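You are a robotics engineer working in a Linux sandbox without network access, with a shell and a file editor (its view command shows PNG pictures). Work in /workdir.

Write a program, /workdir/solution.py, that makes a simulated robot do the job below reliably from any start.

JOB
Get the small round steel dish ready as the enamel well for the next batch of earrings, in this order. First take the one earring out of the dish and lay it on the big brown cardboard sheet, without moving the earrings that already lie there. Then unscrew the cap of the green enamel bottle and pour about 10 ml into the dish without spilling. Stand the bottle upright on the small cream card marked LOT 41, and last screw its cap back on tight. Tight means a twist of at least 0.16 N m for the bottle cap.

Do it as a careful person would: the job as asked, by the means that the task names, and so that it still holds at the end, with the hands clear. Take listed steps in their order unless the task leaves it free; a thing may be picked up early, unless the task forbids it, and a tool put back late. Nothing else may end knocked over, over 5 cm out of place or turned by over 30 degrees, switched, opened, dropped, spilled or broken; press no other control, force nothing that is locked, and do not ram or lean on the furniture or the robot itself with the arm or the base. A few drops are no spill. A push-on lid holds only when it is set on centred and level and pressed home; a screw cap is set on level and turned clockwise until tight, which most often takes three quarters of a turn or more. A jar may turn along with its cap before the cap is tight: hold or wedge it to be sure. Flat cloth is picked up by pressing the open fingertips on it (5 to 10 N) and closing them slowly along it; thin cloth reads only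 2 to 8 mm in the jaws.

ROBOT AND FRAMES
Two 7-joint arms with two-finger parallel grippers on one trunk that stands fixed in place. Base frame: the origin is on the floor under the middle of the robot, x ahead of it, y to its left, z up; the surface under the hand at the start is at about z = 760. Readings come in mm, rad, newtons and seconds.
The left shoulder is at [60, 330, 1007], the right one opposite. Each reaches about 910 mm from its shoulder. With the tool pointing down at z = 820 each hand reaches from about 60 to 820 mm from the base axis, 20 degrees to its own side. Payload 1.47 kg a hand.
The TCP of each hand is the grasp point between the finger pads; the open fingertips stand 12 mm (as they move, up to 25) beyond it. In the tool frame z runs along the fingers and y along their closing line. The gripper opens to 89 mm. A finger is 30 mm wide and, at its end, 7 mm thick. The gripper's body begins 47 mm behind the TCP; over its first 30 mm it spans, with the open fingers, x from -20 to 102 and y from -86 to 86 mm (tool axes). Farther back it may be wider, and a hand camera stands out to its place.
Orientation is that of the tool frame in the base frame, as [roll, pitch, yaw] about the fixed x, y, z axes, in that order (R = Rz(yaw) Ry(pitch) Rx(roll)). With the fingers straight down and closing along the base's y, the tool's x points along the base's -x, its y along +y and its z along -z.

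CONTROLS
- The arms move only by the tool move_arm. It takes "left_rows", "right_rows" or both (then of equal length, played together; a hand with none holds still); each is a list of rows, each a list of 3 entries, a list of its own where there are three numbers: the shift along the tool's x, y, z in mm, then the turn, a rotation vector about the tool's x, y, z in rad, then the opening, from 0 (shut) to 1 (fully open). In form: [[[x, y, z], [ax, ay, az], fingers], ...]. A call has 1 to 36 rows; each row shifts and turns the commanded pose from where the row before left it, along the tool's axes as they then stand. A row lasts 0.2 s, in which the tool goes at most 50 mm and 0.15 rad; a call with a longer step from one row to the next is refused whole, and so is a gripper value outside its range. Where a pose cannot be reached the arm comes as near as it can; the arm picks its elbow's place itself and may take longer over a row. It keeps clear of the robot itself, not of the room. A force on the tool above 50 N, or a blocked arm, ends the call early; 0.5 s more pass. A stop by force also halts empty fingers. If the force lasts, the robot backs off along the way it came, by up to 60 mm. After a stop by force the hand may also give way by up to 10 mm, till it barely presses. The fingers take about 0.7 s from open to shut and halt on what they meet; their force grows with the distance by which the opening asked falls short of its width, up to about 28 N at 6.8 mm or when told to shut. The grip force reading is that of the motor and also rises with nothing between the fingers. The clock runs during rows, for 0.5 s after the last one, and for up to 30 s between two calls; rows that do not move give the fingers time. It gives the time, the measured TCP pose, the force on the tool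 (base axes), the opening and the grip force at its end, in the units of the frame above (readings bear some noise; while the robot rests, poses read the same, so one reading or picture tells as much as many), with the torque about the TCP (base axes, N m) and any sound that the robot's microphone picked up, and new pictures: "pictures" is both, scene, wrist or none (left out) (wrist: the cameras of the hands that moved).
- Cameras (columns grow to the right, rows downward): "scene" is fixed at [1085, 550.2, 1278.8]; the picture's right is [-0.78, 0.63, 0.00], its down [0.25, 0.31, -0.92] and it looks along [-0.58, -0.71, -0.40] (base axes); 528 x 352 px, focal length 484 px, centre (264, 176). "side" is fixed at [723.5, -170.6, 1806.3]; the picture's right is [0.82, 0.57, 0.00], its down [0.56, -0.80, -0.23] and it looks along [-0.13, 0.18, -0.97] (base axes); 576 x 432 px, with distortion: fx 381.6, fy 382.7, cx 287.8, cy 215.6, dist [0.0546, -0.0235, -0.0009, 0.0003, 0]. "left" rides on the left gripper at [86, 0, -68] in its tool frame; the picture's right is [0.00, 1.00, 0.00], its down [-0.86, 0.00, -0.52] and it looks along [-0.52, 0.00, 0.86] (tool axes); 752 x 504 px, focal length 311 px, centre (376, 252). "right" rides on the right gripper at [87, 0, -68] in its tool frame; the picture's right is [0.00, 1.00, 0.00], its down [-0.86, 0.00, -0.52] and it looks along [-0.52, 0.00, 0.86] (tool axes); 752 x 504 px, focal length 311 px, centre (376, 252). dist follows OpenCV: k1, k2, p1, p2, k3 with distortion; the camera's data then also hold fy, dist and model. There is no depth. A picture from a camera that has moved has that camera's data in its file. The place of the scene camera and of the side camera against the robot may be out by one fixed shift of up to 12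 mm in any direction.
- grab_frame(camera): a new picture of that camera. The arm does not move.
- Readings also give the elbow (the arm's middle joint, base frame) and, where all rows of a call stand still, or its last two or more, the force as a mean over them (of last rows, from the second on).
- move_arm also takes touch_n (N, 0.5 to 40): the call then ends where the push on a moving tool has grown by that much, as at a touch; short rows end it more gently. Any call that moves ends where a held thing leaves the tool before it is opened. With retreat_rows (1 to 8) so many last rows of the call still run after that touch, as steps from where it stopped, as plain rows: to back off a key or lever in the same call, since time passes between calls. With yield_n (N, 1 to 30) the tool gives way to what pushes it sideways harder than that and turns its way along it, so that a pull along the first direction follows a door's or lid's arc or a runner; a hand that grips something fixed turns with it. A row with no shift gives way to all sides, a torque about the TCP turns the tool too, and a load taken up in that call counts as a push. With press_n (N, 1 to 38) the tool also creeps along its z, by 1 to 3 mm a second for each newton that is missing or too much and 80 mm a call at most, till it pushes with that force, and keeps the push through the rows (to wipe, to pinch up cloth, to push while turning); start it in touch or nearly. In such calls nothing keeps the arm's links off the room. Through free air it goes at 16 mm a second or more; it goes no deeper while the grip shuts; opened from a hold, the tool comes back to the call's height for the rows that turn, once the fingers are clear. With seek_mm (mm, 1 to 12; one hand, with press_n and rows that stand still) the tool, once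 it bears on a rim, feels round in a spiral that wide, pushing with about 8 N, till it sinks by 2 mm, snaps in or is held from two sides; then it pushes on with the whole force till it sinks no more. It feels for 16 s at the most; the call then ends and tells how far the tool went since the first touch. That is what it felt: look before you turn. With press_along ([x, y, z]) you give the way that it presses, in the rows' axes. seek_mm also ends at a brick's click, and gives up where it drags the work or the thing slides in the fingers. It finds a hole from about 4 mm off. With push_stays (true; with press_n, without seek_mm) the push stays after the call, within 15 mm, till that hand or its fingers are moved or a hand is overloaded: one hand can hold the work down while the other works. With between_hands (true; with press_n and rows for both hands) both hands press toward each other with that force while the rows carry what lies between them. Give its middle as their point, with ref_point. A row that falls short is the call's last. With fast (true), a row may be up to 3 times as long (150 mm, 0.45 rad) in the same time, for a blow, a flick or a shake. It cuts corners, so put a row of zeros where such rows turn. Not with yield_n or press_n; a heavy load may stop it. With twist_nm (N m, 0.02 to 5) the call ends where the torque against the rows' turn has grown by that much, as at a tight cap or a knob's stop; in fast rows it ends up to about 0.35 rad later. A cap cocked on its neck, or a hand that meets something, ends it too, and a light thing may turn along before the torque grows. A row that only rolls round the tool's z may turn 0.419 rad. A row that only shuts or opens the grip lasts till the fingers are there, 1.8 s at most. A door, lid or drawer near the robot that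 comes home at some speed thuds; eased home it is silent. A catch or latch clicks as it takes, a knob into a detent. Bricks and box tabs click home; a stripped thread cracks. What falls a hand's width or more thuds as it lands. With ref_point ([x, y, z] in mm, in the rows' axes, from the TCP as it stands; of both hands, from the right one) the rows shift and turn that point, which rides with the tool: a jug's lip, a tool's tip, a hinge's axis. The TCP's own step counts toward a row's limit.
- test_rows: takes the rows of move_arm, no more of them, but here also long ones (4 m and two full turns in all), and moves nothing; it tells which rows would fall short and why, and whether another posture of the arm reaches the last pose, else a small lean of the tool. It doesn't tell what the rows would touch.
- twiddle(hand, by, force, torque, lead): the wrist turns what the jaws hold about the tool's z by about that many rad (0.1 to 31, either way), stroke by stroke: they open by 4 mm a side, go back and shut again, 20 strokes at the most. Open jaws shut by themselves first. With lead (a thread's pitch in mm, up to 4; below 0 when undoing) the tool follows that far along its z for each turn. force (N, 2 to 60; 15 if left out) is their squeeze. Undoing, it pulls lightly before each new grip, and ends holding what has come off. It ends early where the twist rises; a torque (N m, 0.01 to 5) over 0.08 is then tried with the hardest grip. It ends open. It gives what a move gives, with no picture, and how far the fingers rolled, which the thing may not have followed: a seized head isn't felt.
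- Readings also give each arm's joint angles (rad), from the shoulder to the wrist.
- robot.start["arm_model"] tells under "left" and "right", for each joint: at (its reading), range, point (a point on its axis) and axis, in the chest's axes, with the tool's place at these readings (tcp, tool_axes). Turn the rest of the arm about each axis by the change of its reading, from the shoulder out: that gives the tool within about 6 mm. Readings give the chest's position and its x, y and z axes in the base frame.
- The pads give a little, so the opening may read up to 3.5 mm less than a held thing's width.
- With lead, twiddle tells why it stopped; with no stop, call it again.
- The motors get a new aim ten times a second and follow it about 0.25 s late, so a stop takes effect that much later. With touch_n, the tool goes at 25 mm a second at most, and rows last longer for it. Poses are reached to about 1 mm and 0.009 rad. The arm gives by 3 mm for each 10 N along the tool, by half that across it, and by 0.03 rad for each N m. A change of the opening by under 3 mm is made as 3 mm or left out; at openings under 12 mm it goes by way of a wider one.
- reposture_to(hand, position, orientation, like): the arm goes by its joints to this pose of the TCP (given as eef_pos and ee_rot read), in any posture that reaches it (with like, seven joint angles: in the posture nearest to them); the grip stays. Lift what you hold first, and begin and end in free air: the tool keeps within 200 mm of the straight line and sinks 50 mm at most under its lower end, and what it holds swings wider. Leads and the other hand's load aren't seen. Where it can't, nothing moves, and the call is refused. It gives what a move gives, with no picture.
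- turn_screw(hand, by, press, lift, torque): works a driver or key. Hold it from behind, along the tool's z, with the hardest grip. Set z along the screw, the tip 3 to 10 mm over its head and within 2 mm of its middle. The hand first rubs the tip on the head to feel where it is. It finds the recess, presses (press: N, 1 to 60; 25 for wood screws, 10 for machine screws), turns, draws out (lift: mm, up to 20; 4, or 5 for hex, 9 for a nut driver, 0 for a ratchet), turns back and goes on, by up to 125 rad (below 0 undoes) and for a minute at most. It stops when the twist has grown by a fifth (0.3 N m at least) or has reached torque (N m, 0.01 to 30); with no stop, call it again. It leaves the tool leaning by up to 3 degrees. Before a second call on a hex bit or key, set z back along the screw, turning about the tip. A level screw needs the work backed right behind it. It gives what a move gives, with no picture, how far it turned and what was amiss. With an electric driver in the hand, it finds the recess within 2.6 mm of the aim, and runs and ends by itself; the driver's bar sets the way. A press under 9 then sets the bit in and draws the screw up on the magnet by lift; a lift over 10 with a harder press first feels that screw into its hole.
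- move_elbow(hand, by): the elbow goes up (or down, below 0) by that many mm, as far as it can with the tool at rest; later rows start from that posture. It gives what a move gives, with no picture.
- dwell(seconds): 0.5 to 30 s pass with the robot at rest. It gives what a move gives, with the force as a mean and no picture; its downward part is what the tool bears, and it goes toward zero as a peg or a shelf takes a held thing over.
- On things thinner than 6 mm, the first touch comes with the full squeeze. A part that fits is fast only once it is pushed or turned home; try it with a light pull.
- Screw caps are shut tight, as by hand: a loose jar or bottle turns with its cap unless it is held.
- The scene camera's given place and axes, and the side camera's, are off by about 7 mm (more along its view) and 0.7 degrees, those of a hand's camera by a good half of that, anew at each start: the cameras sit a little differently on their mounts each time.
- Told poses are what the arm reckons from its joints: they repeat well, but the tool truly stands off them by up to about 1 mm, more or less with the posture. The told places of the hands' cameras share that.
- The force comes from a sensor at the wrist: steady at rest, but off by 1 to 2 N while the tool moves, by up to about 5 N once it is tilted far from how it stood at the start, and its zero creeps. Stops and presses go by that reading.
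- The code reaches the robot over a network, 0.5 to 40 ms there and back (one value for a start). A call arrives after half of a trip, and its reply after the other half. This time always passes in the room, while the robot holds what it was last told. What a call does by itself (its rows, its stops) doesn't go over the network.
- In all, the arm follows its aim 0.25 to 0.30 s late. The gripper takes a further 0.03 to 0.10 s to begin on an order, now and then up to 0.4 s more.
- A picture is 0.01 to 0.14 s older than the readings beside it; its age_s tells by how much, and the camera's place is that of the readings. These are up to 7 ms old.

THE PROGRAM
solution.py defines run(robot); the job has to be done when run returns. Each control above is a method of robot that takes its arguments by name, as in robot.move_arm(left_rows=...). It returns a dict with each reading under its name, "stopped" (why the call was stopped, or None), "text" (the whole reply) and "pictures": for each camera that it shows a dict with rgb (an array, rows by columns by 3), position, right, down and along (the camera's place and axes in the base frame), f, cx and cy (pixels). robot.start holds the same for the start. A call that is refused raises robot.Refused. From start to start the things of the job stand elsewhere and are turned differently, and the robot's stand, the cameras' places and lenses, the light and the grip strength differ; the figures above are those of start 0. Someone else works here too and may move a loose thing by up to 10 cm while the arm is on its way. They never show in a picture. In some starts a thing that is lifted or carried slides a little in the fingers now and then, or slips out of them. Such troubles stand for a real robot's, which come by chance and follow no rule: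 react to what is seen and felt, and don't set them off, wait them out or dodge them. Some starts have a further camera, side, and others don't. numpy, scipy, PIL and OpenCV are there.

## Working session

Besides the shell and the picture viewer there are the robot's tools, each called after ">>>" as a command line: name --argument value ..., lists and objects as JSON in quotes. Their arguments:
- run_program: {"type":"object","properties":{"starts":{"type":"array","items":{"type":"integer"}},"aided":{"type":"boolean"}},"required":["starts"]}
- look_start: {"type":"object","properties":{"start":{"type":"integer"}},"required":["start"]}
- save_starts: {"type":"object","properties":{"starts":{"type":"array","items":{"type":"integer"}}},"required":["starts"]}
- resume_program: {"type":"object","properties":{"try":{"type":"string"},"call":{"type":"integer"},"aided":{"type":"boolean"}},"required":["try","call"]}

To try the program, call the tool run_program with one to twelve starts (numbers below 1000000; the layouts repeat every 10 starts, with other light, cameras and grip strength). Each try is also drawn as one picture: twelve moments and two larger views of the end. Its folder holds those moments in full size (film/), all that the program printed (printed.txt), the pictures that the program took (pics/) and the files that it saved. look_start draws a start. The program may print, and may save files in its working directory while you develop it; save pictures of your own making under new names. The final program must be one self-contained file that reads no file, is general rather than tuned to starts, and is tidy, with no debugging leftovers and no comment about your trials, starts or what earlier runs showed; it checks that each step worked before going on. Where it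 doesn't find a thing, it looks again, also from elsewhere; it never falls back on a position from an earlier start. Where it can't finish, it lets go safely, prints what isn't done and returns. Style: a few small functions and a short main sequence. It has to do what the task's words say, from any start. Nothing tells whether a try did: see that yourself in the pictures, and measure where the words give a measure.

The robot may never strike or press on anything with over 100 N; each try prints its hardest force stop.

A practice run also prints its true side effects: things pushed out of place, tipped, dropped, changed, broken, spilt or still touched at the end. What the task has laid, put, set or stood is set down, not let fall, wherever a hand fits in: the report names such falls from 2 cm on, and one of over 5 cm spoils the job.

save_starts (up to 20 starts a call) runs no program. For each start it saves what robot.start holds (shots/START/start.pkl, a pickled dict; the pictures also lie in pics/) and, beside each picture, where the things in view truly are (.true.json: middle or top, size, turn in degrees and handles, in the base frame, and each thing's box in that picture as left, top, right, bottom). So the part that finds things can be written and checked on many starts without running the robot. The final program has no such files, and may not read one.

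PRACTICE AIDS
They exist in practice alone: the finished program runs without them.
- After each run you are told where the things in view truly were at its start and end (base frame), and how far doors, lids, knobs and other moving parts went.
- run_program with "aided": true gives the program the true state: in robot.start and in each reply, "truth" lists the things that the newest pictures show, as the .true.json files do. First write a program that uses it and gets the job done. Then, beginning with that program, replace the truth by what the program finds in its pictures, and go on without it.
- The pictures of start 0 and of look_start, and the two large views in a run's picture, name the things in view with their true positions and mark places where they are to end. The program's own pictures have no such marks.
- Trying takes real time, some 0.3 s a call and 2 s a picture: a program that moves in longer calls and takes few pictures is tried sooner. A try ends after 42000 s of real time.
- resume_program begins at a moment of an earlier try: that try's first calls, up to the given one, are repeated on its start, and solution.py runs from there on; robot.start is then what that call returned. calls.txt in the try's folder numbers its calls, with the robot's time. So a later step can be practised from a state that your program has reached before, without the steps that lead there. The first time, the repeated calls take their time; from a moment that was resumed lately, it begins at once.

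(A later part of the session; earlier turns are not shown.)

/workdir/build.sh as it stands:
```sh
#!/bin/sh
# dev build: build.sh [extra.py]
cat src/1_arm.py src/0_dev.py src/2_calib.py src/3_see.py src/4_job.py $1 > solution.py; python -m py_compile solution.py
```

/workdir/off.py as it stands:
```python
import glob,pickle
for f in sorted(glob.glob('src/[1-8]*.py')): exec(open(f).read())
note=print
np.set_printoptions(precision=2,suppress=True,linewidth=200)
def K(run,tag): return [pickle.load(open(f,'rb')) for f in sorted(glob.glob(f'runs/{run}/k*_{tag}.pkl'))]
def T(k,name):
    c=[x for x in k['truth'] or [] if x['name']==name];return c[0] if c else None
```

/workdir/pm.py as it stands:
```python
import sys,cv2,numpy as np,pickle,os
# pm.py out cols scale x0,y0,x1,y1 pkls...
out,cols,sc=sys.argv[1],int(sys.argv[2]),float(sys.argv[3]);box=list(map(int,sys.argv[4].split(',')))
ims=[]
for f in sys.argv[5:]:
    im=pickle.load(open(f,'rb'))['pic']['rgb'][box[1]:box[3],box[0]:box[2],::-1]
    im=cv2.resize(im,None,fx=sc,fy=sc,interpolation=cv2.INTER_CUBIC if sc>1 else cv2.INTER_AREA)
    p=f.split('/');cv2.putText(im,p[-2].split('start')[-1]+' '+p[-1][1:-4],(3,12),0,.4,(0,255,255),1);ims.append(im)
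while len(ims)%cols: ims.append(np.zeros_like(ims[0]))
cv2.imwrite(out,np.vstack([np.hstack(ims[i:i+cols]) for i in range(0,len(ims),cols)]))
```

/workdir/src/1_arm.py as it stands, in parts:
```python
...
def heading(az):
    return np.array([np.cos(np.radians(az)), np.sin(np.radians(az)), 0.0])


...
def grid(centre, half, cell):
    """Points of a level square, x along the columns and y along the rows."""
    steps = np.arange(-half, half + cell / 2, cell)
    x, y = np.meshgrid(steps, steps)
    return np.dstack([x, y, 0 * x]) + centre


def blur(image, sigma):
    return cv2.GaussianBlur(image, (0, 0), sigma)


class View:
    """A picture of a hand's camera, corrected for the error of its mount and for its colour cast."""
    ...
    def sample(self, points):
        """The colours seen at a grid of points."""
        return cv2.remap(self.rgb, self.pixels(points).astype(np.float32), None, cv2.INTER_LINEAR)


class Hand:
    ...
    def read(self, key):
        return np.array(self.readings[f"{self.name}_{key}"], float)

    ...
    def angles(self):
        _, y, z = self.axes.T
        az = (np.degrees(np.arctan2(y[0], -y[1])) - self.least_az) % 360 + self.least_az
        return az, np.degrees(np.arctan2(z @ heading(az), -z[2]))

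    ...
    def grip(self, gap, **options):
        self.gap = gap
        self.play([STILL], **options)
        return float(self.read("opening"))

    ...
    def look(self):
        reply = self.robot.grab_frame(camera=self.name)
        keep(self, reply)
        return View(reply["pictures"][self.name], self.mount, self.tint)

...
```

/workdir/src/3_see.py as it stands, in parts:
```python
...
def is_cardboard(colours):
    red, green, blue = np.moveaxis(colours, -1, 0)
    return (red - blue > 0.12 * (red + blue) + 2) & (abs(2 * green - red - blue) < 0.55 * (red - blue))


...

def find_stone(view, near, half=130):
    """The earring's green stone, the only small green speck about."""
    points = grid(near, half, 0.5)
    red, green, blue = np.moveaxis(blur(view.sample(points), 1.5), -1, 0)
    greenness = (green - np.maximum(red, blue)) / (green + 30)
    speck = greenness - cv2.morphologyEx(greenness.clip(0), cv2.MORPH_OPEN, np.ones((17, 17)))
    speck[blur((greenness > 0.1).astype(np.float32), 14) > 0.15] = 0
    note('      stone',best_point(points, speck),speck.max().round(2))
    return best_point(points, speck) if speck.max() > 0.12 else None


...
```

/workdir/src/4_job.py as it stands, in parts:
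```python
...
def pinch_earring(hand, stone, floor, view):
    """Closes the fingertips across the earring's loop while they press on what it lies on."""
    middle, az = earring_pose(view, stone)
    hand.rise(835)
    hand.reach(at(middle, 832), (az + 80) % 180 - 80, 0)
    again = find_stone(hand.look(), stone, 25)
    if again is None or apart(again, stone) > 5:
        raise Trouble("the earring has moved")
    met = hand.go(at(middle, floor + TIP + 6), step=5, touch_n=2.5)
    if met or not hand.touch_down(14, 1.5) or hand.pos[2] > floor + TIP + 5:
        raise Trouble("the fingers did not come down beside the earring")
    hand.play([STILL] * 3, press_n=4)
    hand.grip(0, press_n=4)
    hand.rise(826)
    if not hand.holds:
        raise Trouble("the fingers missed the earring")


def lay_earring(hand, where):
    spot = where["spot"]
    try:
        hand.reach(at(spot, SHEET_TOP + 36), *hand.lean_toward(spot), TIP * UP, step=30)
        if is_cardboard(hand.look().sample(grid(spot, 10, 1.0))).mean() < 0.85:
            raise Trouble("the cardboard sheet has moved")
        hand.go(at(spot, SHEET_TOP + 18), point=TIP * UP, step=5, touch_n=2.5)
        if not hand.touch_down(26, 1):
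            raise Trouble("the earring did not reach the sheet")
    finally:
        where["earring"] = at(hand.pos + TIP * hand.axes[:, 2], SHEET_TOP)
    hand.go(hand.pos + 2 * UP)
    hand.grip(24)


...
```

```bash
cd /workdir; python pm.py v/a.png 3 0.7 0,0,752,504 runs/014_start21/k012* runs/014_start21/k008* runs/014_start20/k012* runs/014_start29/k011* runs/014_start29/k010* runs/014_start20/k011*; python pm.py v/b.png 4 2 290,180,470,380 runs/014_start29/k011* runs/014_start29/k015* runs/014_start20/k011* runs/014_start34/k011*; grep -n "stone" runs/014_start{20,23,25,27,28,32,34,36}/log.txt | awk '{print $1,$NF}' | tr '\n' ' '
```

```text
runs/014_start20/log.txt:38: 0.26 runs/014_start20/log.txt:42: 0.28 runs/014_start20/log.txt:47: 0.17 runs/014_start20/log.txt:64: 0.3 runs/014_start20/log.txt:68: 0.3 runs/014_start23/log.txt:38: 0.29 runs/014_start23/log.txt:42: 0.28 runs/014_start23/log.txt:47: 0.21 runs/014_start25/log.txt:38: 0.32 runs/014_start25/log.txt:42: 0.32 runs/014_start25/log.txt:47: 0.24 runs/014_start25/log.txt:61: 0.31 runs/014_start25/log.txt:65: 0.33 runs/014_start25/log.txt:70: 0.27 runs/014_start25/log.txt:88: 0.31 runs/014_start25/log.txt:92: 0.31 runs/014_start27/log.txt:38: 0.26 runs/014_start27/log.txt:42: 0.26 runs/014_start27/log.txt:47: 0.21 runs/014_start27/log.txt:76: 0.3 runs/014_start27/log.txt:80: 0.31 runs/014_start28/log.txt:38: 0.3 runs/014_start28/log.txt:42: 0.3 runs/014_start28/log.txt:47: 0.18 runs/014_start28/log.txt:64: 0.32 runs/014_start28/log.txt:68: 0.31 runs/014_start32/log.txt:38: 0.22 runs/014_start32/log.txt:42: 0.24 runs/014_start32/log.txt:47: 0.19 runs/014_start32/log.txt:65: 0.27 runs/014_start32/log.txt:69: 0.26 runs/014_start34/log.txt:38: 0.28 runs/014_start34/log.txt:42: 0.27 runs/014_start34/log.txt:47: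 0.09 runs/014_start34/log.txt:55: 0.25 runs/014_start34/log.txt:59: 0.25 runs/014_start34/log.txt:64: 0.12 runs/014_start34/log.txt:81: 0.29 runs/014_start34/log.txt:85: 0.31 runs/014_start36/log.txt:38: 0.26 runs/014_start36/log.txt:42: 0.29 runs/014_start36/log.txt:47: 0.16 runs/014_start36/log.txt:65: 0.31 runs/014_start36/log.txt:69: 0.31 
```

View /workdir/v/a.png

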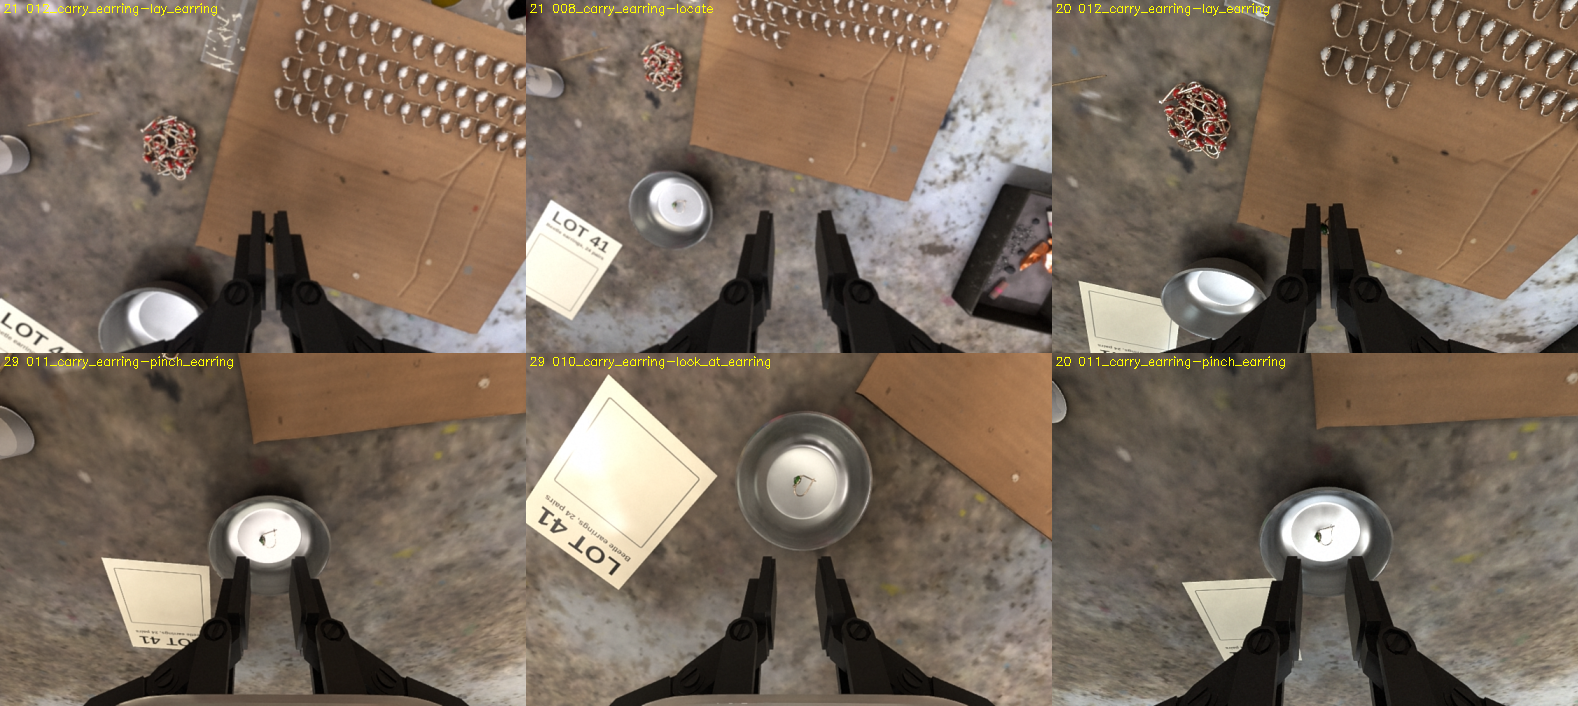

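View /workdir/v/b.png

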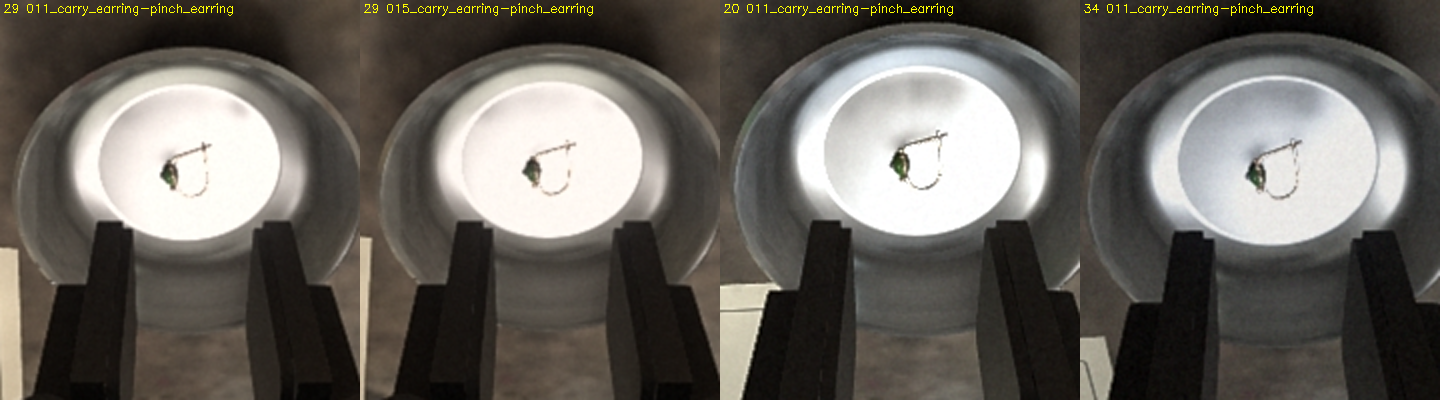

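```bash
cd /workdir
sed -n 28,45p runs/014_start25/calls.txt | cut -c1-220; python - <<'E'
exec(open('off.py').read())
import json
for f in sorted(glob.glob('runs/014_start32/k*.pkl'))[14:19]:
    k=pickle.load(open(f,'rb'));print(f,T(k,'green enamel bottle'))
E
ls runs/014_start28 runs/014_start28/film | head -50
```

```text
28 34.9 s grab_frame
29 36.9 s move_arm
30 38.9 s move_arm
31 40.0 s move_arm
32 41.0 s move_arm
33 41.9 s move_arm
34 42.6 s move_arm
35 44.1 s move_arm
36 44.1 s grab_frame
37 45.7 s move_arm
38 45.7 s grab_frame
39 46.5 s move_arm
40 46.5 s grab_frame
41 47.3 s move_arm
42 49.5 s move_arm
43 49.6 s grab_frame
44 51.5 s move_arm
45 53.4 s move_arm
runs/014_start32/k015_lift_by_cap-locate.pkl {'name': 'green enamel bottle', 'centre': [802.0, 65.0, 806.0], 'size': [33.0, 33.0, 92.0], 'yaw': -55.0, 'tilt': 0, 'foot_top_z': [760.0, 852.0]}
runs/014_start32/k016_fetch_bottle-lift_by_cap.pkl {'name': 'green enamel bottle', 'centre': [802.0, 65.0, 806.0], 'size': [33.0, 33.0, 92.0], 'yaw': -55.0, 'tilt': 0, 'foot_top_z': [760.0, 852.0]}
runs/014_start32/k017_fetch_bottle-lift_by_cap.pkl {'name': 'green enamel bottle', 'centre': [802.0, 65.0, 806.0], 'size': [33.0, 33.0, 92.0], 'yaw': -55.0, 'tilt': 0, 'foot_top_z': [760.0, 852.0]}
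runs/014_start32/k018_lift_by_cap-locate.pkl {'name': 'green enamel bottle', 'centre': [806.0, 131.0, 777.0], 'size': [33.0, 33.0, 92.0], 'yaw': -10.0, 'tilt': 90, 'foot_top_z': [756.0, 797.0]}
runs/014_start32/k019_lift_by_cap-locate.pkl {'name': 'green enamel bottle', 'centre': [806.0, 131.0, 777.0], 'size': [33.0, 33.0, 92.0], 'yaw': -10.0, 'tilt': 90, 'foot_top_z': [756.0, 797.0]}
runs/014_start28:
calls.txt
film
film.png
k001_look_around-survey.pkl
k002_look_around-survey.pkl
k003_look_around-survey.pkl
k004_look_around-survey.pkl
k005_look_around-survey.pkl
k006_look_around-survey.pkl
k007_move_earring-locate.pkl
k008_carry_earring-locate.pkl
k009_look_at_earring-locate.pkl
k010_carry_earring-look_at_earring.pkl
k011_carry_earring-pinch_earring.pkl
k012_carry_earring-lay_earring.pkl
k013_look_at_earring-locate.pkl
k014_carry_earring-look_at_earring.pkl
k015_lift_by_cap-locate.pkl
k016_fetch_bottle-lift_by_cap.pkl
k017_fetch_bottle-lift_by_cap.pkl
k018_hold_bottle-locate.pkl
k019_open_bottle-hold_bottle.pkl
k020_open_bottle-hold_bottle.pkl
k021_unscrew-come_over_neck.pkl
log.txt
pics
printed.txt
solution.py
state0.pkl
state1.pkl

runs/014_start28/film:
00_0s.png
01_10s.png
02_23s.png
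03_34s.png
04_46s.png
05_57s.png
06_69s.png
07_82s.png
08_93s.png
09_105s.png
10_119s.png
11_132s.png
```

View /workdir/runs/014_start28/film.png

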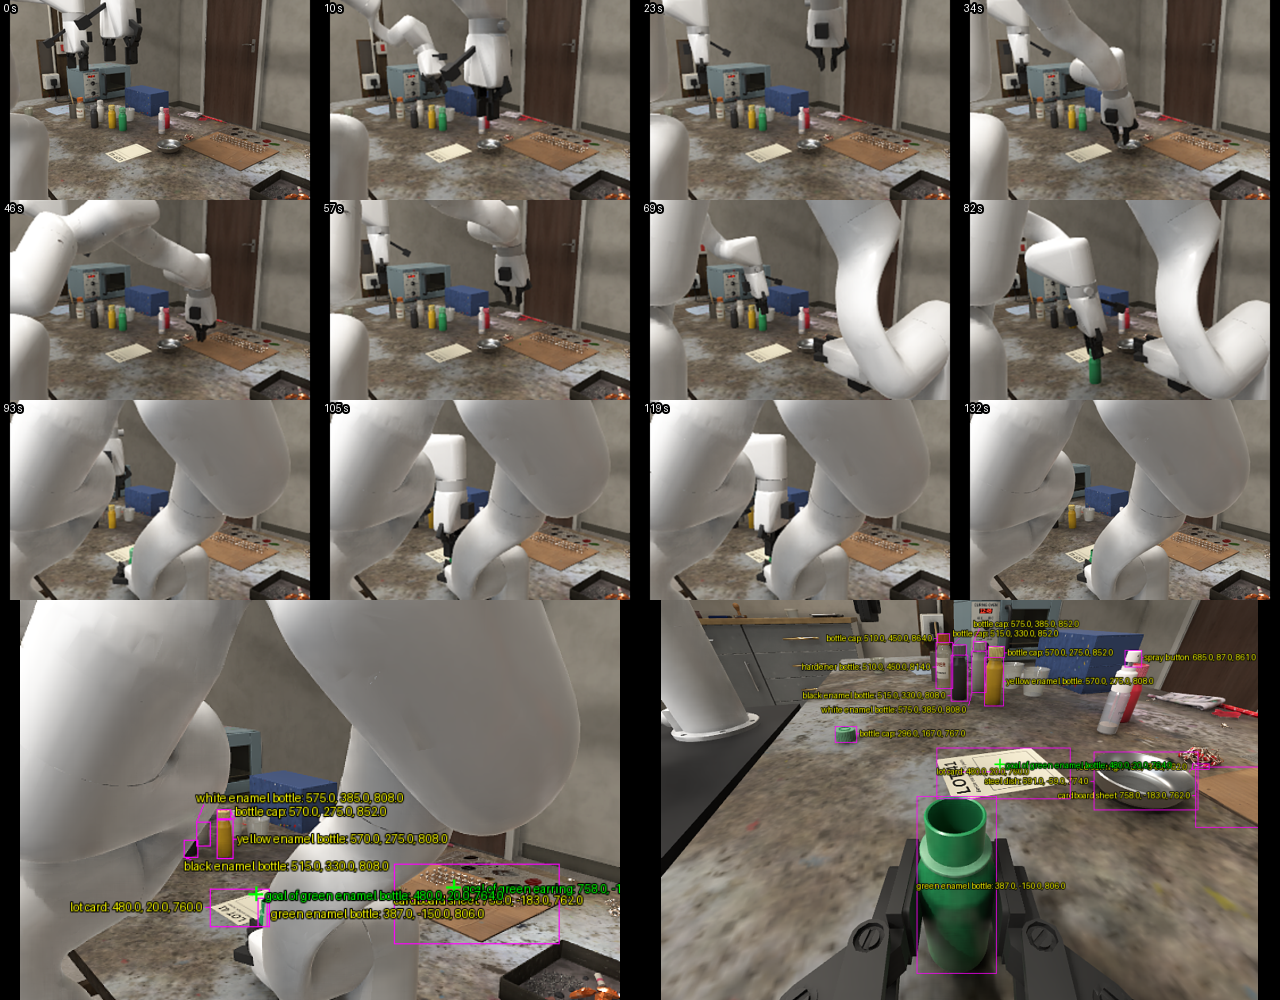

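```bash
cd /workdir; cat > t10.py <<'E'
exec(open('off.py').read())
note=lambda *a:None
def speck_map(view,near,half,mode):
    points = grid(near, half, 0.5)
    c=view.sample(points)
    if mode==0:
        red, green, blue = np.moveaxis(blur(c, 1.5), -1, 0)
        g = (green - np.maximum(red, blue)) / (green + 30)
    elif mode==1:
        red, green, blue = np.moveaxis(c, -1, 0)
        g = blur((green - np.maximum(red, blue)) / (green + 30),1.5)
    elif mode==2:
        red, green, blue = np.moveaxis(c, -1, 0)
        g = blur(((green - np.maximum(red, blue)) / (green + 30)).clip(0),1.5)
    elif mode==3:
        red, green, blue = np.moveaxis(blur(c,1.0), -1, 0)
        g = (green - np.maximum(red, blue)) / (green + 30)
    speck = g - cv2.morphologyEx(g.clip(0), cv2.MORPH_OPEN, np.ones((17, 17)))
    speck[blur((g > 0.1).astype(np.float32), 14) > 0.15] = 0
    return points,speck
res={}
for f in sorted(glob.glob('runs/01[34]_start*/k*earring*.pkl')):
    k=pickle.load(open(f,'rb'));t=T(k,'green earring');tag=f.split('/')[-1][5:-4]
    if not t or t['centre'][2]>775 or tag not in('carry_earring-pinch_earring','carry_earring-look_at_earring','look_at_earring-locate'): continue
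    v=View(k['pic'],k['mount'],k['tint'])
    for m in range(4):
        p,s=speck_map(v,np.array(t['centre'])+[0,0,1],25 if 'pinch' in tag else 130,m);d=np.linalg.norm(p[...,:2]-t['centre'][:2],axis=2)<13
        res.setdefault((tag,m),[]).append((s[d].max(),s[~d].max()))
for k,r in sorted(res.items()):
    r=np.array(r);print(k,len(r),'true low',np.sort(r[:,0])[:5],'false high',np.sort(r[:,1])[-5:],'min ratio',(r[:,0]/r[:,1]).min().round(1))
E
python t10.py
```

```text
('carry_earring-look_at_earring', 0) 45 true low [0.21 0.22 0.24 0.24 0.24] false high [0.05 0.05 0.05 0.06 0.07] min ratio 3.3
('carry_earring-look_at_earring', 1) 45 true low [0.22 0.23 0.23 0.24 0.24] false high [0.05 0.05 0.05 0.05 0.07] min ratio 3.6
('carry_earring-look_at_earring', 2) 45 true low [0.22 0.23 0.24 0.24 0.24] false high [0.05 0.05 0.05 0.05 0.07] min ratio 3.5
('carry_earring-look_at_earring', 3) 45 true low [0.27 0.28 0.28 0.29 0.29] false high [0.06 0.06 0.07 0.08 0.09] min ratio 3.2
('carry_earring-pinch_earring', 0) 28 true low [0.04 0.08 0.08 0.09 0.09] false high [0.01 0.01 0.01 0.01 0.02] min ratio -178.5
('carry_earring-pinch_earring', 1) 28 true low [0.05 0.09 0.09 0.09 0.1 ] false high [0.   0.01 0.01 0.01 0.02] min ratio -682.1
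('carry_earring-pinch_earring', 2) 28 true low [0.06 0.09 0.09 0.1  0.1 ] false high [0.01 0.01 0.01 0.02 0.02] min ratio 10.0
('carry_earring-pinch_earring', 3) 28 true low [0.07 0.11 0.12 0.12 0.13] false high [0.02 0.02 0.02 0.02 0.04] min ratio -192.7
('look_at_earring-locate', 0) 69 true low [0.19 0.19 0.2  0.2  0.21] false high [0.06 0.06 0.06 0.08 0.12] min ratio 1.8
('look_at_earring-locate', 1) 69 true low [0.19 0.2  0.2  0.2  0.21] false high [0.06 0.06 0.06 0.07 0.12] min ratio 1.9
('look_at_earring-locate', 2) 69 true low [0.19 0.2  0.2  0.2  0.21] false high [0.06 0.06 0.06 0.08 0.12] min ratio 1.8
('look_at_earring-locate', 3) 69 true low [0.2  0.22 0.22 0.23 0.24] false high [0.07 0.07 0.07 0.1  0.14] min ratio 1.8/workdir/t10.py:30: RuntimeWarning: divide by zero encountered in divide
  r=np.array(r);print(k,len(r),'true low',np.sort(r[:,0])[:5],'false high',np.sort(r[:,1])[-5:],'min ratio',(r[:,0]/r[:,1]).min().round(1))
```

```bash
cd /workdir; python - <<'E'
p='src/3_see.py';s=open(p).read()
s=s.replace("def find_stone(view, near, half=130):","def find_stone(view, near, half=130, least=0.16):").replace("np.moveaxis(blur(view.sample(points), 1.5), -1, 0)\n    greenness","np.moveaxis(blur(view.sample(points), 1.0), -1, 0)\n    greenness").replace("if speck.max() > 0.12 else","if speck.max() > least else")
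open(p,'w').write(s)
p='src/4_job.py';s=open(p).read()
s=s.replace("find_stone(hand.look(), stone, 25)","find_stone(hand.look(), stone, 25, 0.02)")
s=s.replace("is_cardboard(hand.look().sample(grid(spot, 10, 1.0))).mean() < 0.85","is_cardboard(hand.look().sample(grid(spot + 18 * heading(hand.angles[0]), 10, 1.0))).mean() < 0.8")
s=s.replace("    hand.grip(0, press_n=4)\n","    for gap in (14, 10.5, 7, 0):\n        hand.grip(gap, press_n=3)\n")
open(p,'w').write(s)
E
echo "STEPS=STEPS[:2]" > x2.py; ./build.sh x2.py
```

```text
(no output)
```

>>> run_program --starts '[21,25,29,34,40,43]'

```text
start 21: the program ran to its end; ended at 66 s after 49 calls; force stops 0; side effects: none; picture: runs/015_start21/film.png
truly, at the start (base frame, mm): green earring middle [640.0, -60.0, 769.0], turned 90.0 degrees; cardboard sheet middle [808.0, -183.0, 762.0], turned 90.0 degrees; green enamel bottle middle [718.0, 210.0, 806.0], turned 7.0 degrees; steel dish middle [640.0, -60.0, 774.0], turned 90.0 degrees; lot card middle [532.0, 69.0, 760.0], turned -114.0 degrees; bottle cap middle [565.0, 330.0, 852.0], turned 90.0 degrees; bottle cap middle [620.0, 275.0, 852.0], turned 90.0 degrees; black enamel bottle middle [565.0, 330.0, 808.0], turned 90.0 degrees; bottle cap middle [560.0, 450.0, 864.0], turned -90.0 degrees; yellow enamel bottle middle [620.0, 275.0, 808.0], turned 90.0 degrees; bottle cap middle [625.0, 385.0, 852.0], turned 90.0 degrees; hardener bottle middle [560.0, 450.0, 814.0], turned -90.0 degrees; white enamel bottle middle [625.0, 385.0, 808.0], turned 90.0 degrees; bottle cap middle [718.0, 210.0, 848.0], turned 7.0 degrees; spray button middle [735.0, 87.0, 861.0], slid to -0.0 (shut 0.0, open 5.0); wooden stirrer middle [565.0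, 547.0, 828.0], turned 90.0 degrees
truly, at the end (base frame, mm): green earring middle [753.0, -105.0, 765.0], turned 118.0 degrees; cardboard sheet middle [808.0, -183.0, 762.0], turned 90.0 degrees; green enamel bottle middle [718.0, 210.0, 806.0], turned 7.0 degrees; steel dish middle [641.0, -56.0, 774.0], turned 90.0 degrees; lot card middle [532.0, 69.0, 760.0], turned -114.0 degrees; bottle cap middle [565.0, 330.0, 852.0], turned 90.0 degrees; black enamel bottle middle [565.0, 330.0, 808.0], turned 90.0 degrees; bottle cap middle [560.0, 450.0, 864.0], turned -90.0 degrees; bottle cap middle [620.0, 275.0, 852.0], turned 90.0 degrees; bottle cap middle [625.0, 385.0, 852.0], turned 90.0 degrees; hardener bottle middle [560.0, 450.0, 814.0], turned -90.0 degrees; yellow enamel bottle middle [620.0, 275.0, 808.0], turned 90.0 degrees; white enamel bottle middle [625.0, 385.0, 808.0], turned 90.0 degrees; wooden stirrer middle [565.0, 547.0, 828.0], turned 90.0 degrees; stick tin middle [565.0, 530.0, 795.0], turned 90.0 degrees; cigarette butt middle [625.0, -440.0, 767.0], turned -20.0 degrees
truly, parts that move: spray button slides from 0 (shut) to 5 (open) mm: -0 at the start, -0 to -0 on the way, -0 at the end
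Done.

start 25: the program ran to its end; ended at 62 s after 49 calls; force stops 0; side effects: none; picture: runs/015_start25/film.png
truly, at the start (base frame, mm): green earring middle [590.0, -110.0, 769.0], turned 90.0 degrees; cardboard sheet middle [758.0, -233.0, 762.0], turned 90.0 degrees; green enamel bottle middle [887.0, 88.0, 806.0], turned 13.0 degrees; steel dish middle [590.0, -110.0, 774.0], turned 90.0 degrees; lot card middle [471.0, 8.0, 760.0], turned -178.0 degrees; bottle cap middle [515.0, 280.0, 852.0], turned 90.0 degrees; bottle cap middle [570.0, 225.0, 852.0], turned 90.0 degrees; black enamel bottle middle [515.0, 280.0, 808.0], turned 90.0 degrees; yellow enamel bottle middle [570.0, 225.0, 808.0], turned 90.0 degrees; bottle cap middle [575.0, 335.0, 852.0], turned 90.0 degrees; bottle cap middle [510.0, 400.0, 864.0], turned -90.0 degrees; white enamel bottle middle [575.0, 335.0, 808.0], turned 90.0 degrees; spray button middle [685.0, 37.0, 861.0], slid to -0.0 (shut 0.0, open 5.0); hardener bottle middle [510.0, 400.0, 814.0], turned -90.0 degrees; thinner spray bottle middle [685.0, 37.0, 805.0], turned 30.0 degrees; mixing cup middle [685.0, 270.0, 786.0], turned 90.0 degrees
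truly, at the end (base frame, mm): green earring middle [702.0, -158.0, 765.0], turned -83.0 degrees; cardboard sheet middle [758.0, -233.0, 762.0], turned 90.0 degrees; green enamel bottle middle [887.0, 88.0, 806.0], turned 13.0 degrees; steel dish middle [590.0, -109.0, 774.0], turned 90.0 degrees; lot card middle [471.0, 8.0, 760.0], turned -178.0 degrees; bottle cap middle [515.0, 280.0, 852.0], turned 90.0 degrees; bottle cap middle [510.0, 400.0, 864.0], turned -90.0 degrees; black enamel bottle middle [515.0, 280.0, 808.0], turned 90.0 degrees; bottle cap middle [575.0, 335.0, 852.0], turned 90.0 degrees; bottle cap middle [570.0, 225.0, 852.0], turned 90.0 degrees; hardener bottle middle [510.0, 400.0, 814.0], turned -90.0 degrees; white enamel bottle middle [575.0, 335.0, 808.0], turned 90.0 degrees; yellow enamel bottle middle [570.0, 225.0, 808.0], turned 90.0 degrees; wooden stirrer middle [515.0, 497.0, 828.0], turned 90.0 degrees; stick tin middle [515.0, 480.0, 795.0], turned 90.0 degrees; mixing cup middle [665.0, 350.0, 786.0], turned 90.0 degrees
truly, parts that move: spray button slides from 0 (shut) to 5 (open) mm: -0 at the start, -0 to -0 on the way, -0 at the end
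Done.

start 29: the program ran to its end; ended at 104 s after 92 calls; force stops 1, the hardest at 50 N; side effects: earring dish is still touched; picture: runs/015_start29/film.png
truly, at the start (base frame, mm): green earring middle [590.0, -11.0, 769.0], turned 90.0 degrees; cardboard sheet middle [758.0, -134.0, 762.0], turned 90.0 degrees; green enamel bottle middle [677.0, 252.0, 806.0], turned 153.0 degrees; steel dish middle [590.0, -10.0, 774.0], turned 90.0 degrees; lot card middle [511.0, 104.0, 760.0], turned 76.0 degrees; bottle cap middle [515.0, 380.0, 852.0], turned 90.0 degrees; bottle cap middle [570.0, 325.0, 852.0], turned 90.0 degrees; black enamel bottle middle [515.0, 380.0, 808.0], turned 90.0 degrees; yellow enamel bottle middle [570.0, 325.0, 808.0], turned 90.0 degrees; bottle cap middle [575.0, 435.0, 852.0], turned 90.0 degrees; bottle cap middle [677.0, 252.0, 848.0], turned 152.0 degrees; spray button middle [685.0, 136.0, 861.0], slid to -0.0 (shut 0.0, open 5.0); bottle cap middle [510.0, 500.0, 864.0], turned -90.0 degrees; white enamel bottle middle [575.0, 435.0, 808.0], turned 90.0 degrees; thinner spray bottle middle [685.0, 136.0, 805.0], turned 30.0 degrees; hardener bottle middle [510.0, 500.0, 814.0], turned -90.0 degrees
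truly, at the end (base frame, mm): green earring middle [565.0, -43.0, 771.0], turned 89.0 degrees; cardboard sheet middle [758.0, -134.0, 762.0], turned 90.0 degrees; green enamel bottle middle [677.0, 252.0, 806.0], turned 153.0 degrees; steel dish middle [572.0, -29.0, 779.0], turned 94.0 degrees; lot card middle [511.0, 104.0, 760.0], turned 76.0 degrees; red earring middle [712.0, 16.0, 768.0], turned -22.0 degrees; red earring middle [713.0, 25.0, 772.0], turned -55.0 degrees; red earring middle [712.0, 27.0, 762.0], turned 94.0 degrees; red earring middle [726.0, 11.0, 771.0], turned 82.0 degrees; red earring middle [717.0, 38.0, 765.0], turned 136.0 degrees; red earring middle [726.0, 32.0, 770.0], turned -125.0 degrees; red earring middle [726.0, 16.0, 769.0], turned 25.0 degrees; red earring middle [723.0, 38.0, 770.0], turned 30.0 degrees; red earring middle [740.0, 18.0, 766.0], turned -63.0 degrees; red earring middle [738.0, 22.0, 767.0], turned -10.0 degrees; red earring middle [738.0, 39.0, 767.0], turned 171.0 degrees
truly, parts that move: spray button slides from 0 (shut) to 5 (open) mm: -0 at the start, -0 to -0 on the way, -0 at the end
Not done: lay the earring on the sheet (the fingers did not come down beside the earring).

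start 34: the program ran to its end; ended at 65 s after 49 calls; force stops 0; side effects: none; picture: runs/015_start34/film.png
truly, at the start (base frame, mm): cardboard sheet middle [758.0, -233.0, 762.0], turned 90.0 degrees; green enamel bottle middle [828.0, 103.0, 806.0], turned -35.0 degrees; steel dish middle [590.0, -110.0, 774.0], turned 90.0 degrees; lot card middle [471.0, 1.0, 760.0], turned 84.0 degrees; bottle cap middle [515.0, 280.0, 852.0], turned 90.0 degrees; bottle cap middle [570.0, 225.0, 852.0], turned 90.0 degrees; black enamel bottle middle [515.0, 280.0, 808.0], turned 90.0 degrees; bottle cap middle [510.0, 400.0, 864.0], turned -90.0 degrees; bottle cap middle [575.0, 335.0, 852.0], turned 90.0 degrees; yellow enamel bottle middle [570.0, 225.0, 808.0], turned 90.0 degrees; hardener bottle middle [510.0, 400.0, 814.0], turned -90.0 degrees; white enamel bottle middle [575.0, 335.0, 808.0], turned 90.0 degrees; spray button middle [685.0, 37.0, 861.0], slid to -0.0 (shut 0.0, open 5.0)
truly, at the end (base frame, mm): green earring middle [703.0, -160.0, 765.0], turned 106.0 degrees; cardboard sheet middle [758.0, -233.0, 762.0], turned 90.0 degrees; green enamel bottle middle [828.0, 103.0, 806.0], turned -35.0 degrees; steel dish middle [591.0, -104.0, 774.0], turned 90.0 degrees; lot card middle [471.0, 1.0, 760.0], turned 84.0 degrees; bottle cap middle [515.0, 280.0, 852.0], turned 90.0 degrees; bottle cap middle [510.0, 400.0, 864.0], turned -90.0 degrees; black enamel bottle middle [515.0, 280.0, 808.0], turned 90.0 degrees; bottle cap middle [575.0, 335.0, 852.0], turned 90.0 degrees; bottle cap middle [570.0, 225.0, 852.0], turned 90.0 degrees; hardener bottle middle [510.0, 400.0, 814.0], turned -90.0 degrees; white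 enamel bottle middle [575.0, 335.0, 808.0], turned 90.0 degrees; yellow enamel bottle middle [570.0, 225.0, 808.0], turned 90.0 degrees; wooden stirrer middle [515.0, 497.0, 828.0], turned 90.0 degrees; stick tin middle [515.0, 480.0, 795.0], turned 90.0 degrees; mixing cup middle [665.0, 350.0, 786.0], turned 90.0 degrees
truly, parts that move: spray button slides from 0 (shut) to 5 (open) mm: -0 at the start, -0 to -0 on the way, -0 at the end
Done.

start 40: the program ran to its end; ended at 61 s after 49 calls; force stops 0; side effects: none; picture: runs/015_start40/film.png
truly, at the start (base frame, mm): green earring middle [590.0, -60.0, 769.0], turned 90.0 degrees; cardboard sheet middle [758.0, -183.0, 762.0], turned 90.0 degrees; green enamel bottle middle [639.0, 145.0, 806.0], turned -72.0 degrees; steel dish middle [590.0, -60.0, 774.0], turned 90.0 degrees; lot card middle [480.0, 20.0, 760.0], turned 90.0 degrees; bottle cap middle [515.0, 330.0, 852.0], turned 90.0 degrees; bottle cap middle [570.0, 275.0, 852.0], turned 90.0 degrees; bottle cap middle [639.0, 145.0, 848.0], turned -72.0 degrees; black enamel bottle middle [515.0, 330.0, 808.0], turned 90.0 degrees; yellow enamel bottle middle [570.0, 275.0, 808.0], turned 90.0 degrees; spray button middle [685.0, 87.0, 861.0], slid to -0.0 (shut 0.0, open 5.0); bottle cap middle [575.0, 385.0, 852.0], turned 90.0 degrees; bottle cap middle [510.0, 450.0, 864.0], turned -90.0 degrees
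truly, at the end (base frame, mm): green earring middle [703.0, -108.0, 765.0], turned 108.0 degrees; cardboard sheet middle [758.0, -183.0, 762.0], turned 90.0 degrees; green enamel bottle middle [639.0, 145.0, 806.0], turned -72.0 degrees; steel dish middle [592.0, -54.0, 774.0], turned 90.0 degrees; lot card middle [480.0, 20.0, 760.0], turned 90.0 degrees; bottle cap middle [515.0, 330.0, 852.0], turned 90.0 degrees; bottle cap middle [570.0, 275.0, 852.0], turned 90.0 degrees; black enamel bottle middle [515.0, 330.0, 808.0], turned 90.0 degrees; bottle cap middle [510.0, 450.0, 864.0], turned -90.0 degrees; bottle cap middle [575.0, 385.0, 852.0], turned 90.0 degrees; yellow enamel bottle middle [570.0, 275.0, 808.0], turned 90.0 degrees; hardener bottle middle [510.0, 450.0, 814.0], turned -90.0 degrees; white enamel bottle middle [575.0, 385.0, 808.0], turned 90.0 degrees; bottle cap middle [639.0, 145.0, 848.0], turned -72.0 degrees; wooden stirrer middle [515.0, 547.0, 828.0], turned 90.0 degrees; cigarette butt middle [575.0, -440.0, 767.0], turned -20.0 degrees
truly, parts that move: spray button slides from 0 (shut) to 5 (open) mm: -0 at the start, -0 to -0 on the way, -0 at the end
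Done.

start 43: the program ran to its end; ended at 136 s after 125 calls; force stops 0; side effects: earring stock green is still touched; picture: runs/015_start43/film.png
truly, at the start (base frame, mm): cardboard sheet middle [808.0, -234.0, 762.0], turned 90.0 degrees; green enamel bottle middle [875.0, 190.0, 806.0], turned -125.0 degrees; steel dish middle [640.0, -110.0, 774.0], turned 90.0 degrees; lot card middle [530.0, -30.0, 760.0], turned 90.0 degrees; bottle cap middle [565.0, 280.0, 852.0], turned 90.0 degrees; bottle cap middle [620.0, 225.0, 852.0], turned 90.0 degrees; bottle cap middle [560.0, 400.0, 864.0], turned -90.0 degrees; black enamel bottle middle [565.0, 280.0, 808.0], turned 90.0 degrees; bottle cap middle [625.0, 335.0, 852.0], turned 90.0 degrees; yellow enamel bottle middle [620.0, 225.0, 808.0], turned 90.0 degrees; hardener bottle middle [560.0, 400.0, 814.0], turned -90.0 degrees; white enamel bottle middle [625.0, 335.0, 808.0], turned 90.0 degrees; wooden stirrer middle [565.0, 497.0, 828.0], turned 90.0 degrees; stick tin middle [565.0, 480.0, 795.0], turned 90.0 degrees; spray button middle [735.0, 36.0, 861.0], slid to -0.0 (shut 0.0, open 5.0)
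truly, at the end (base frame, mm): green earring middle [627.0, -280.0, 965.0], turned 45.0 degrees; cardboard sheet middle [808.0, -233.0, 762.0], turned 90.0 degrees; green enamel bottle middle [875.0, 190.0, 806.0], turned -125.0 degrees; steel dish middle [640.0, -113.0, 774.0], turned 90.0 degrees; lot card middle [530.0, -30.0, 760.0], turned 90.0 degrees; bottle cap middle [565.0, 280.0, 852.0], turned 90.0 degrees; bottle cap middle [560.0, 400.0, 864.0], turned -90.0 degrees; black enamel bottle middle [565.0, 280.0, 808.0], turned 90.0 degrees; hardener bottle middle [560.0, 400.0, 814.0], turned -90.0 degrees; bottle cap middle [620.0, 225.0, 852.0], turned 90.0 degrees; bottle cap middle [625.0, 335.0, 852.0], turned 90.0 degrees; cigarette butt middle [625.0, -491.0, 767.0], turned -20.0 degrees; yellow enamel bottle middle [620.0, 225.0, 808.0], turned 90.0 degrees; white enamel bottle middle [625.0, 335.0, 808.0], turned 90.0 degrees; lump of char middle [652.0, -495.0, 767.0], turned 90.0 degrees; red earring middle [762.0, -84.0, 768.0], turned -22.0 degrees
truly, parts that move: spray button slides from 0 (shut) to 5 (open) mm: -0 at the start, -0 to -0 on the way, -0 at the end
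Not done: lay the earring on the sheet (the earring is not to be seen).
```

```bash
cd /workdir; for s in runs/015_*; do echo "== $s"; grep -E "TROUBLE|left the tool|pinch_earring/grip|pinch_earring/rise.*826|press_n" $s/log.txt | cut -c1-150; done
```

```text
== runs/015_start21
  41.1 r carry_earring/pinch_earring at [641.2, -58.6, 792.3] [-4.0, 0.0] gap 24>24.0 F [-1.4, -0.2, 4.9] Mz 0.02 {'press_n': 4} 
  42.1 r pinch_earring/grip at [641.1, -59.7, 792.4] [-4.0, 0.0] gap 14>14.0 F [0.9, -0.2, 3.3] Mz 0.0 {'press_n': 3} 
  43.0 r pinch_earring/grip at [641.0, -59.2, 793.4] [-4.0, 0.0] gap 10.5>9.2 F [0.2, -0.6, 5.1] Mz 0.01 {'press_n': 3} 
  44.0 r pinch_earring/grip at [641.3, -60.0, 794.0] [-4.0, -0.0] gap 7>5.9 F [0.2, -1.4, 3.7] Mz 0.0 {'press_n': 3} 
  49.6 r pinch_earring/grip at [640.7, -59.6, 794.1] [-4.0, -0.0] gap 0>5.9 F [-0.2, -0.4, 2.8] Mz 0.0 {'press_n': 3} 
  50.5 r pinch_earring/rise go [641.0, -60.0, 826.0, -4.0, -0.0] err [-0.6, 0.2, -1.7] 0.0 gap 0>5.9 F [0.0, 0.2, -0.1] Mz 0.01  
== runs/015_start25
  40.8 r carry_earring/pinch_earring at [591.7, -107.8, 792.0] [-8.0, 0.0] gap 24>24.1 F [-2.1, -0.2, 5.9] Mz 0.01 {'press_n': 4} 
  41.7 r pinch_earring/grip at [592.0, -108.3, 792.0] [-8.0, -0.0] gap 14>14.0 F [-0.6, 0.0, 2.7] Mz 0.0 {'press_n': 3} 
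  43.1 r pinch_earring/grip at [591.7, -108.3, 791.9] [-8.0, -0.0] gap 10.5>10.4 F [1.3, 0.3, 2.5] Mz 0.01 {'press_n': 3} 
  44.6 r pinch_earring/grip at [591.8, -108.4, 791.7] [-8.0, -0.0] gap 7>6.1 F [-0.3, -0.5, 4.0] Mz -0.01 {'press_n': 3} 
  45.5 r pinch_earring/grip at [591.8, -108.3, 791.7] [-8.0, -0.0] gap 0>6.1 F [0.1, 0.2, 3.0] Mz 0.01 {'press_n': 3} 
  46.4 r pinch_earring/rise go [592.0, -108.0, 826.0, -8.0, -0.0] err [-0.6, -0.3, -1.5] 0.0 gap 0>6.1 F [0.0, -0.1, -0.2] Mz 0.01  
== runs/015_start29
  43.2 r carry_earring/pinch_earring at [591.2, -10.9, 792.4] [-8.0, 0.0] gap 24>23.9 F [-2.0, -0.8, 4.8] Mz -0.02 {'press_n': 4} 
  44.2 r pinch_earring/grip at [591.9, -11.0, 792.1] [-8.0, 0.0] gap 14>13.7 F [0.4, 0.0, 2.6] Mz -0.01 {'press_n': 3} 
  45.5 r pinch_earring/grip at [591.9, -10.4, 793.6] [-8.0, 0.0] gap 10.5>10.5 F [-0.6, 0.0, 5.5] Mz 0.0 {'press_n': 3} 
  47.0 r pinch_earring/grip at [592.3, -8.8, 797.6] [-8.0, 0.0] gap 7>7.6 F [-1.6, 0.0, 5.7] Mz 0.0 {'press_n': 3} STOP  the force on the tool passed 
  48.3 r pinch_earring/grip at [592.3, -10.1, 797.2] [-8.0, 0.0] gap 0>0.0 F [0.2, 0.2, 3.2] Mz 0.01 {'press_n': 3} 
  49.3 r pinch_earring/rise go [592.0, -10.0, 826.0, -8.0, 0.0] err [-0.3, -0.5, -1.3] 0.2 gap 0>0.0 F [-0.4, 0.0, 0.0] Mz 0.0  
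!! TROUBLE carry_earring the fingers missed the earring
!! TROUBLE carry_earring the fingers did not come down beside the earring
!! TROUBLE carry_earring the fingers did not come down beside the earring
!! TROUBLE carry_earring the fingers did not come down beside the earring
!! TROUBLE carry_earring the fingers did not come down beside the earring
!! TROUBLE carry_earring the fingers did not come down beside the earring
== runs/015_start34
  40.1 r carry_earring/pinch_earring at [589.5, -109.4, 791.7] [-8.0, 0.0] gap 24>24.1 F [-2.1, -0.1, 5.5] Mz -0.02 {'press_n': 4} 
  41.1 r pinch_earring/grip at [590.2, -109.3, 791.7] [-8.0, 0.0] gap 14>14.1 F [-0.4, -0.3, 3.6] Mz -0.01 {'press_n': 3} 
  42.0 r pinch_earring/grip at [590.0, -109.3, 793.2] [-8.0, 0.0] gap 10.5>9.2 F [1.1, 0.1, 2.8] Mz 0.01 {'press_n': 3} 
  43.0 r pinch_earring/grip at [590.4, -109.2, 794.8] [-8.0, 1.0] gap 7>5.2 F [0.3, 0.4, 5.5] Mz 0.0 {'press_n': 3} 
  48.5 r pinch_earring/grip at [590.0, -109.2, 795.1] [-8.0, 0.0] gap 0>5.2 F [0.4, 0.2, 3.3] Mz 0.0 {'press_n': 3} 
  49.5 r pinch_earring/rise go [590.0, -109.0, 826.0, -8.0, 0.0] err [-1.5, 0.3, -1.7] 0.4 gap 0>5.2 F [-0.1, 0.4, 0.1] Mz -0.01  
== runs/015_start40
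  40.7 r carry_earring/pinch_earring at [591.8, -59.5, 792.2] [-8.0, 0.0] gap 24>23.9 F [-1.5, -1.0, 5.4] Mz -0.02 {'press_n': 4} 
  41.7 r pinch_earring/grip at [591.7, -59.6, 792.2] [-8.0, 0.0] gap 14>14.1 F [0.6, -1.1, 3.4] Mz 0.02 {'press_n': 3} 
  42.9 r pinch_earring/grip at [592.7, -59.2, 794.4] [-8.0, 1.0] gap 10.5>7.1 F [0.3, -0.6, 5.1] Mz 0.01 {'press_n': 3} 
  43.6 r pinch_earring/grip at [592.6, -59.1, 795.1] [-8.0, 1.0] gap 7>6.3 F [-0.1, -0.6, 1.6] Mz 0.0 {'press_n': 3} STOP  the held thing left the too
  44.5 r pinch_earring/grip at [593.3, -58.7, 796.0] [-8.0, 1.0] gap 0>4.8 F [0.3, -0.1, 3.5] Mz 0.01 {'press_n': 3} 
  45.5 r pinch_earring/rise go [593.0, -59.0, 826.0, -8.0, 1.0] err [-0.8, -0.2, -1.9] 0.1 gap 0>4.8 F [0.1, -0.5, 0.0] Mz 0.0  
== runs/015_start43
  40.2 r carry_earring/pinch_earring at [640.2, -110.0, 793.8] [-8.0, 0.0] gap 24>24.1 F [-1.9, -0.2, 4.9] Mz 0.0 {'press_n': 4} 
  41.5 r pinch_earring/grip at [640.3, -109.4, 794.8] [-8.0, -0.0] gap 14>13.7 F [0.5, 0.1, 1.4] Mz -0.01 {'press_n': 3} STOP  the held thing left the
  42.3 r pinch_earring/grip at [640.1, -109.6, 794.8] [-8.0, -0.0] gap 10.5>10.8 F [0.0, 0.3, 2.0] Mz 0.0 {'press_n': 3} 
  43.6 r pinch_earring/grip at [640.1, -108.7, 796.2] [-8.0, 0.0] gap 7>7.9 F [-1.8, -0.1, 5.8] Mz 0.0 {'press_n': 3} 
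  44.5 r pinch_earring/grip at [640.7, -107.8, 798.1] [-8.0, 0.0] gap 0>3.2 F [0.7, 2.4, 5.6] Mz 0.0 {'press_n': 3} 
  45.5 r pinch_earring/rise go [641.0, -108.0, 826.0, -8.0, 0.0] err [-0.9, -1.5, -3.4] 0.4 gap 0>3.6 F [0.0, 0.0, -0.3] Mz 0.01  
!! TROUBLE carry_earring the earring is not to be seen
!! TROUBLE carry_earring the earring is not to be seen
!! TROUBLE carry_earring the earring is not to be seen
!! TROUBLE carry_earring the earring is not to be seen
!! TROUBLE carry_earring the earring is not to be seen
!! TROUBLE carry_earring the earring is not to be seen
```

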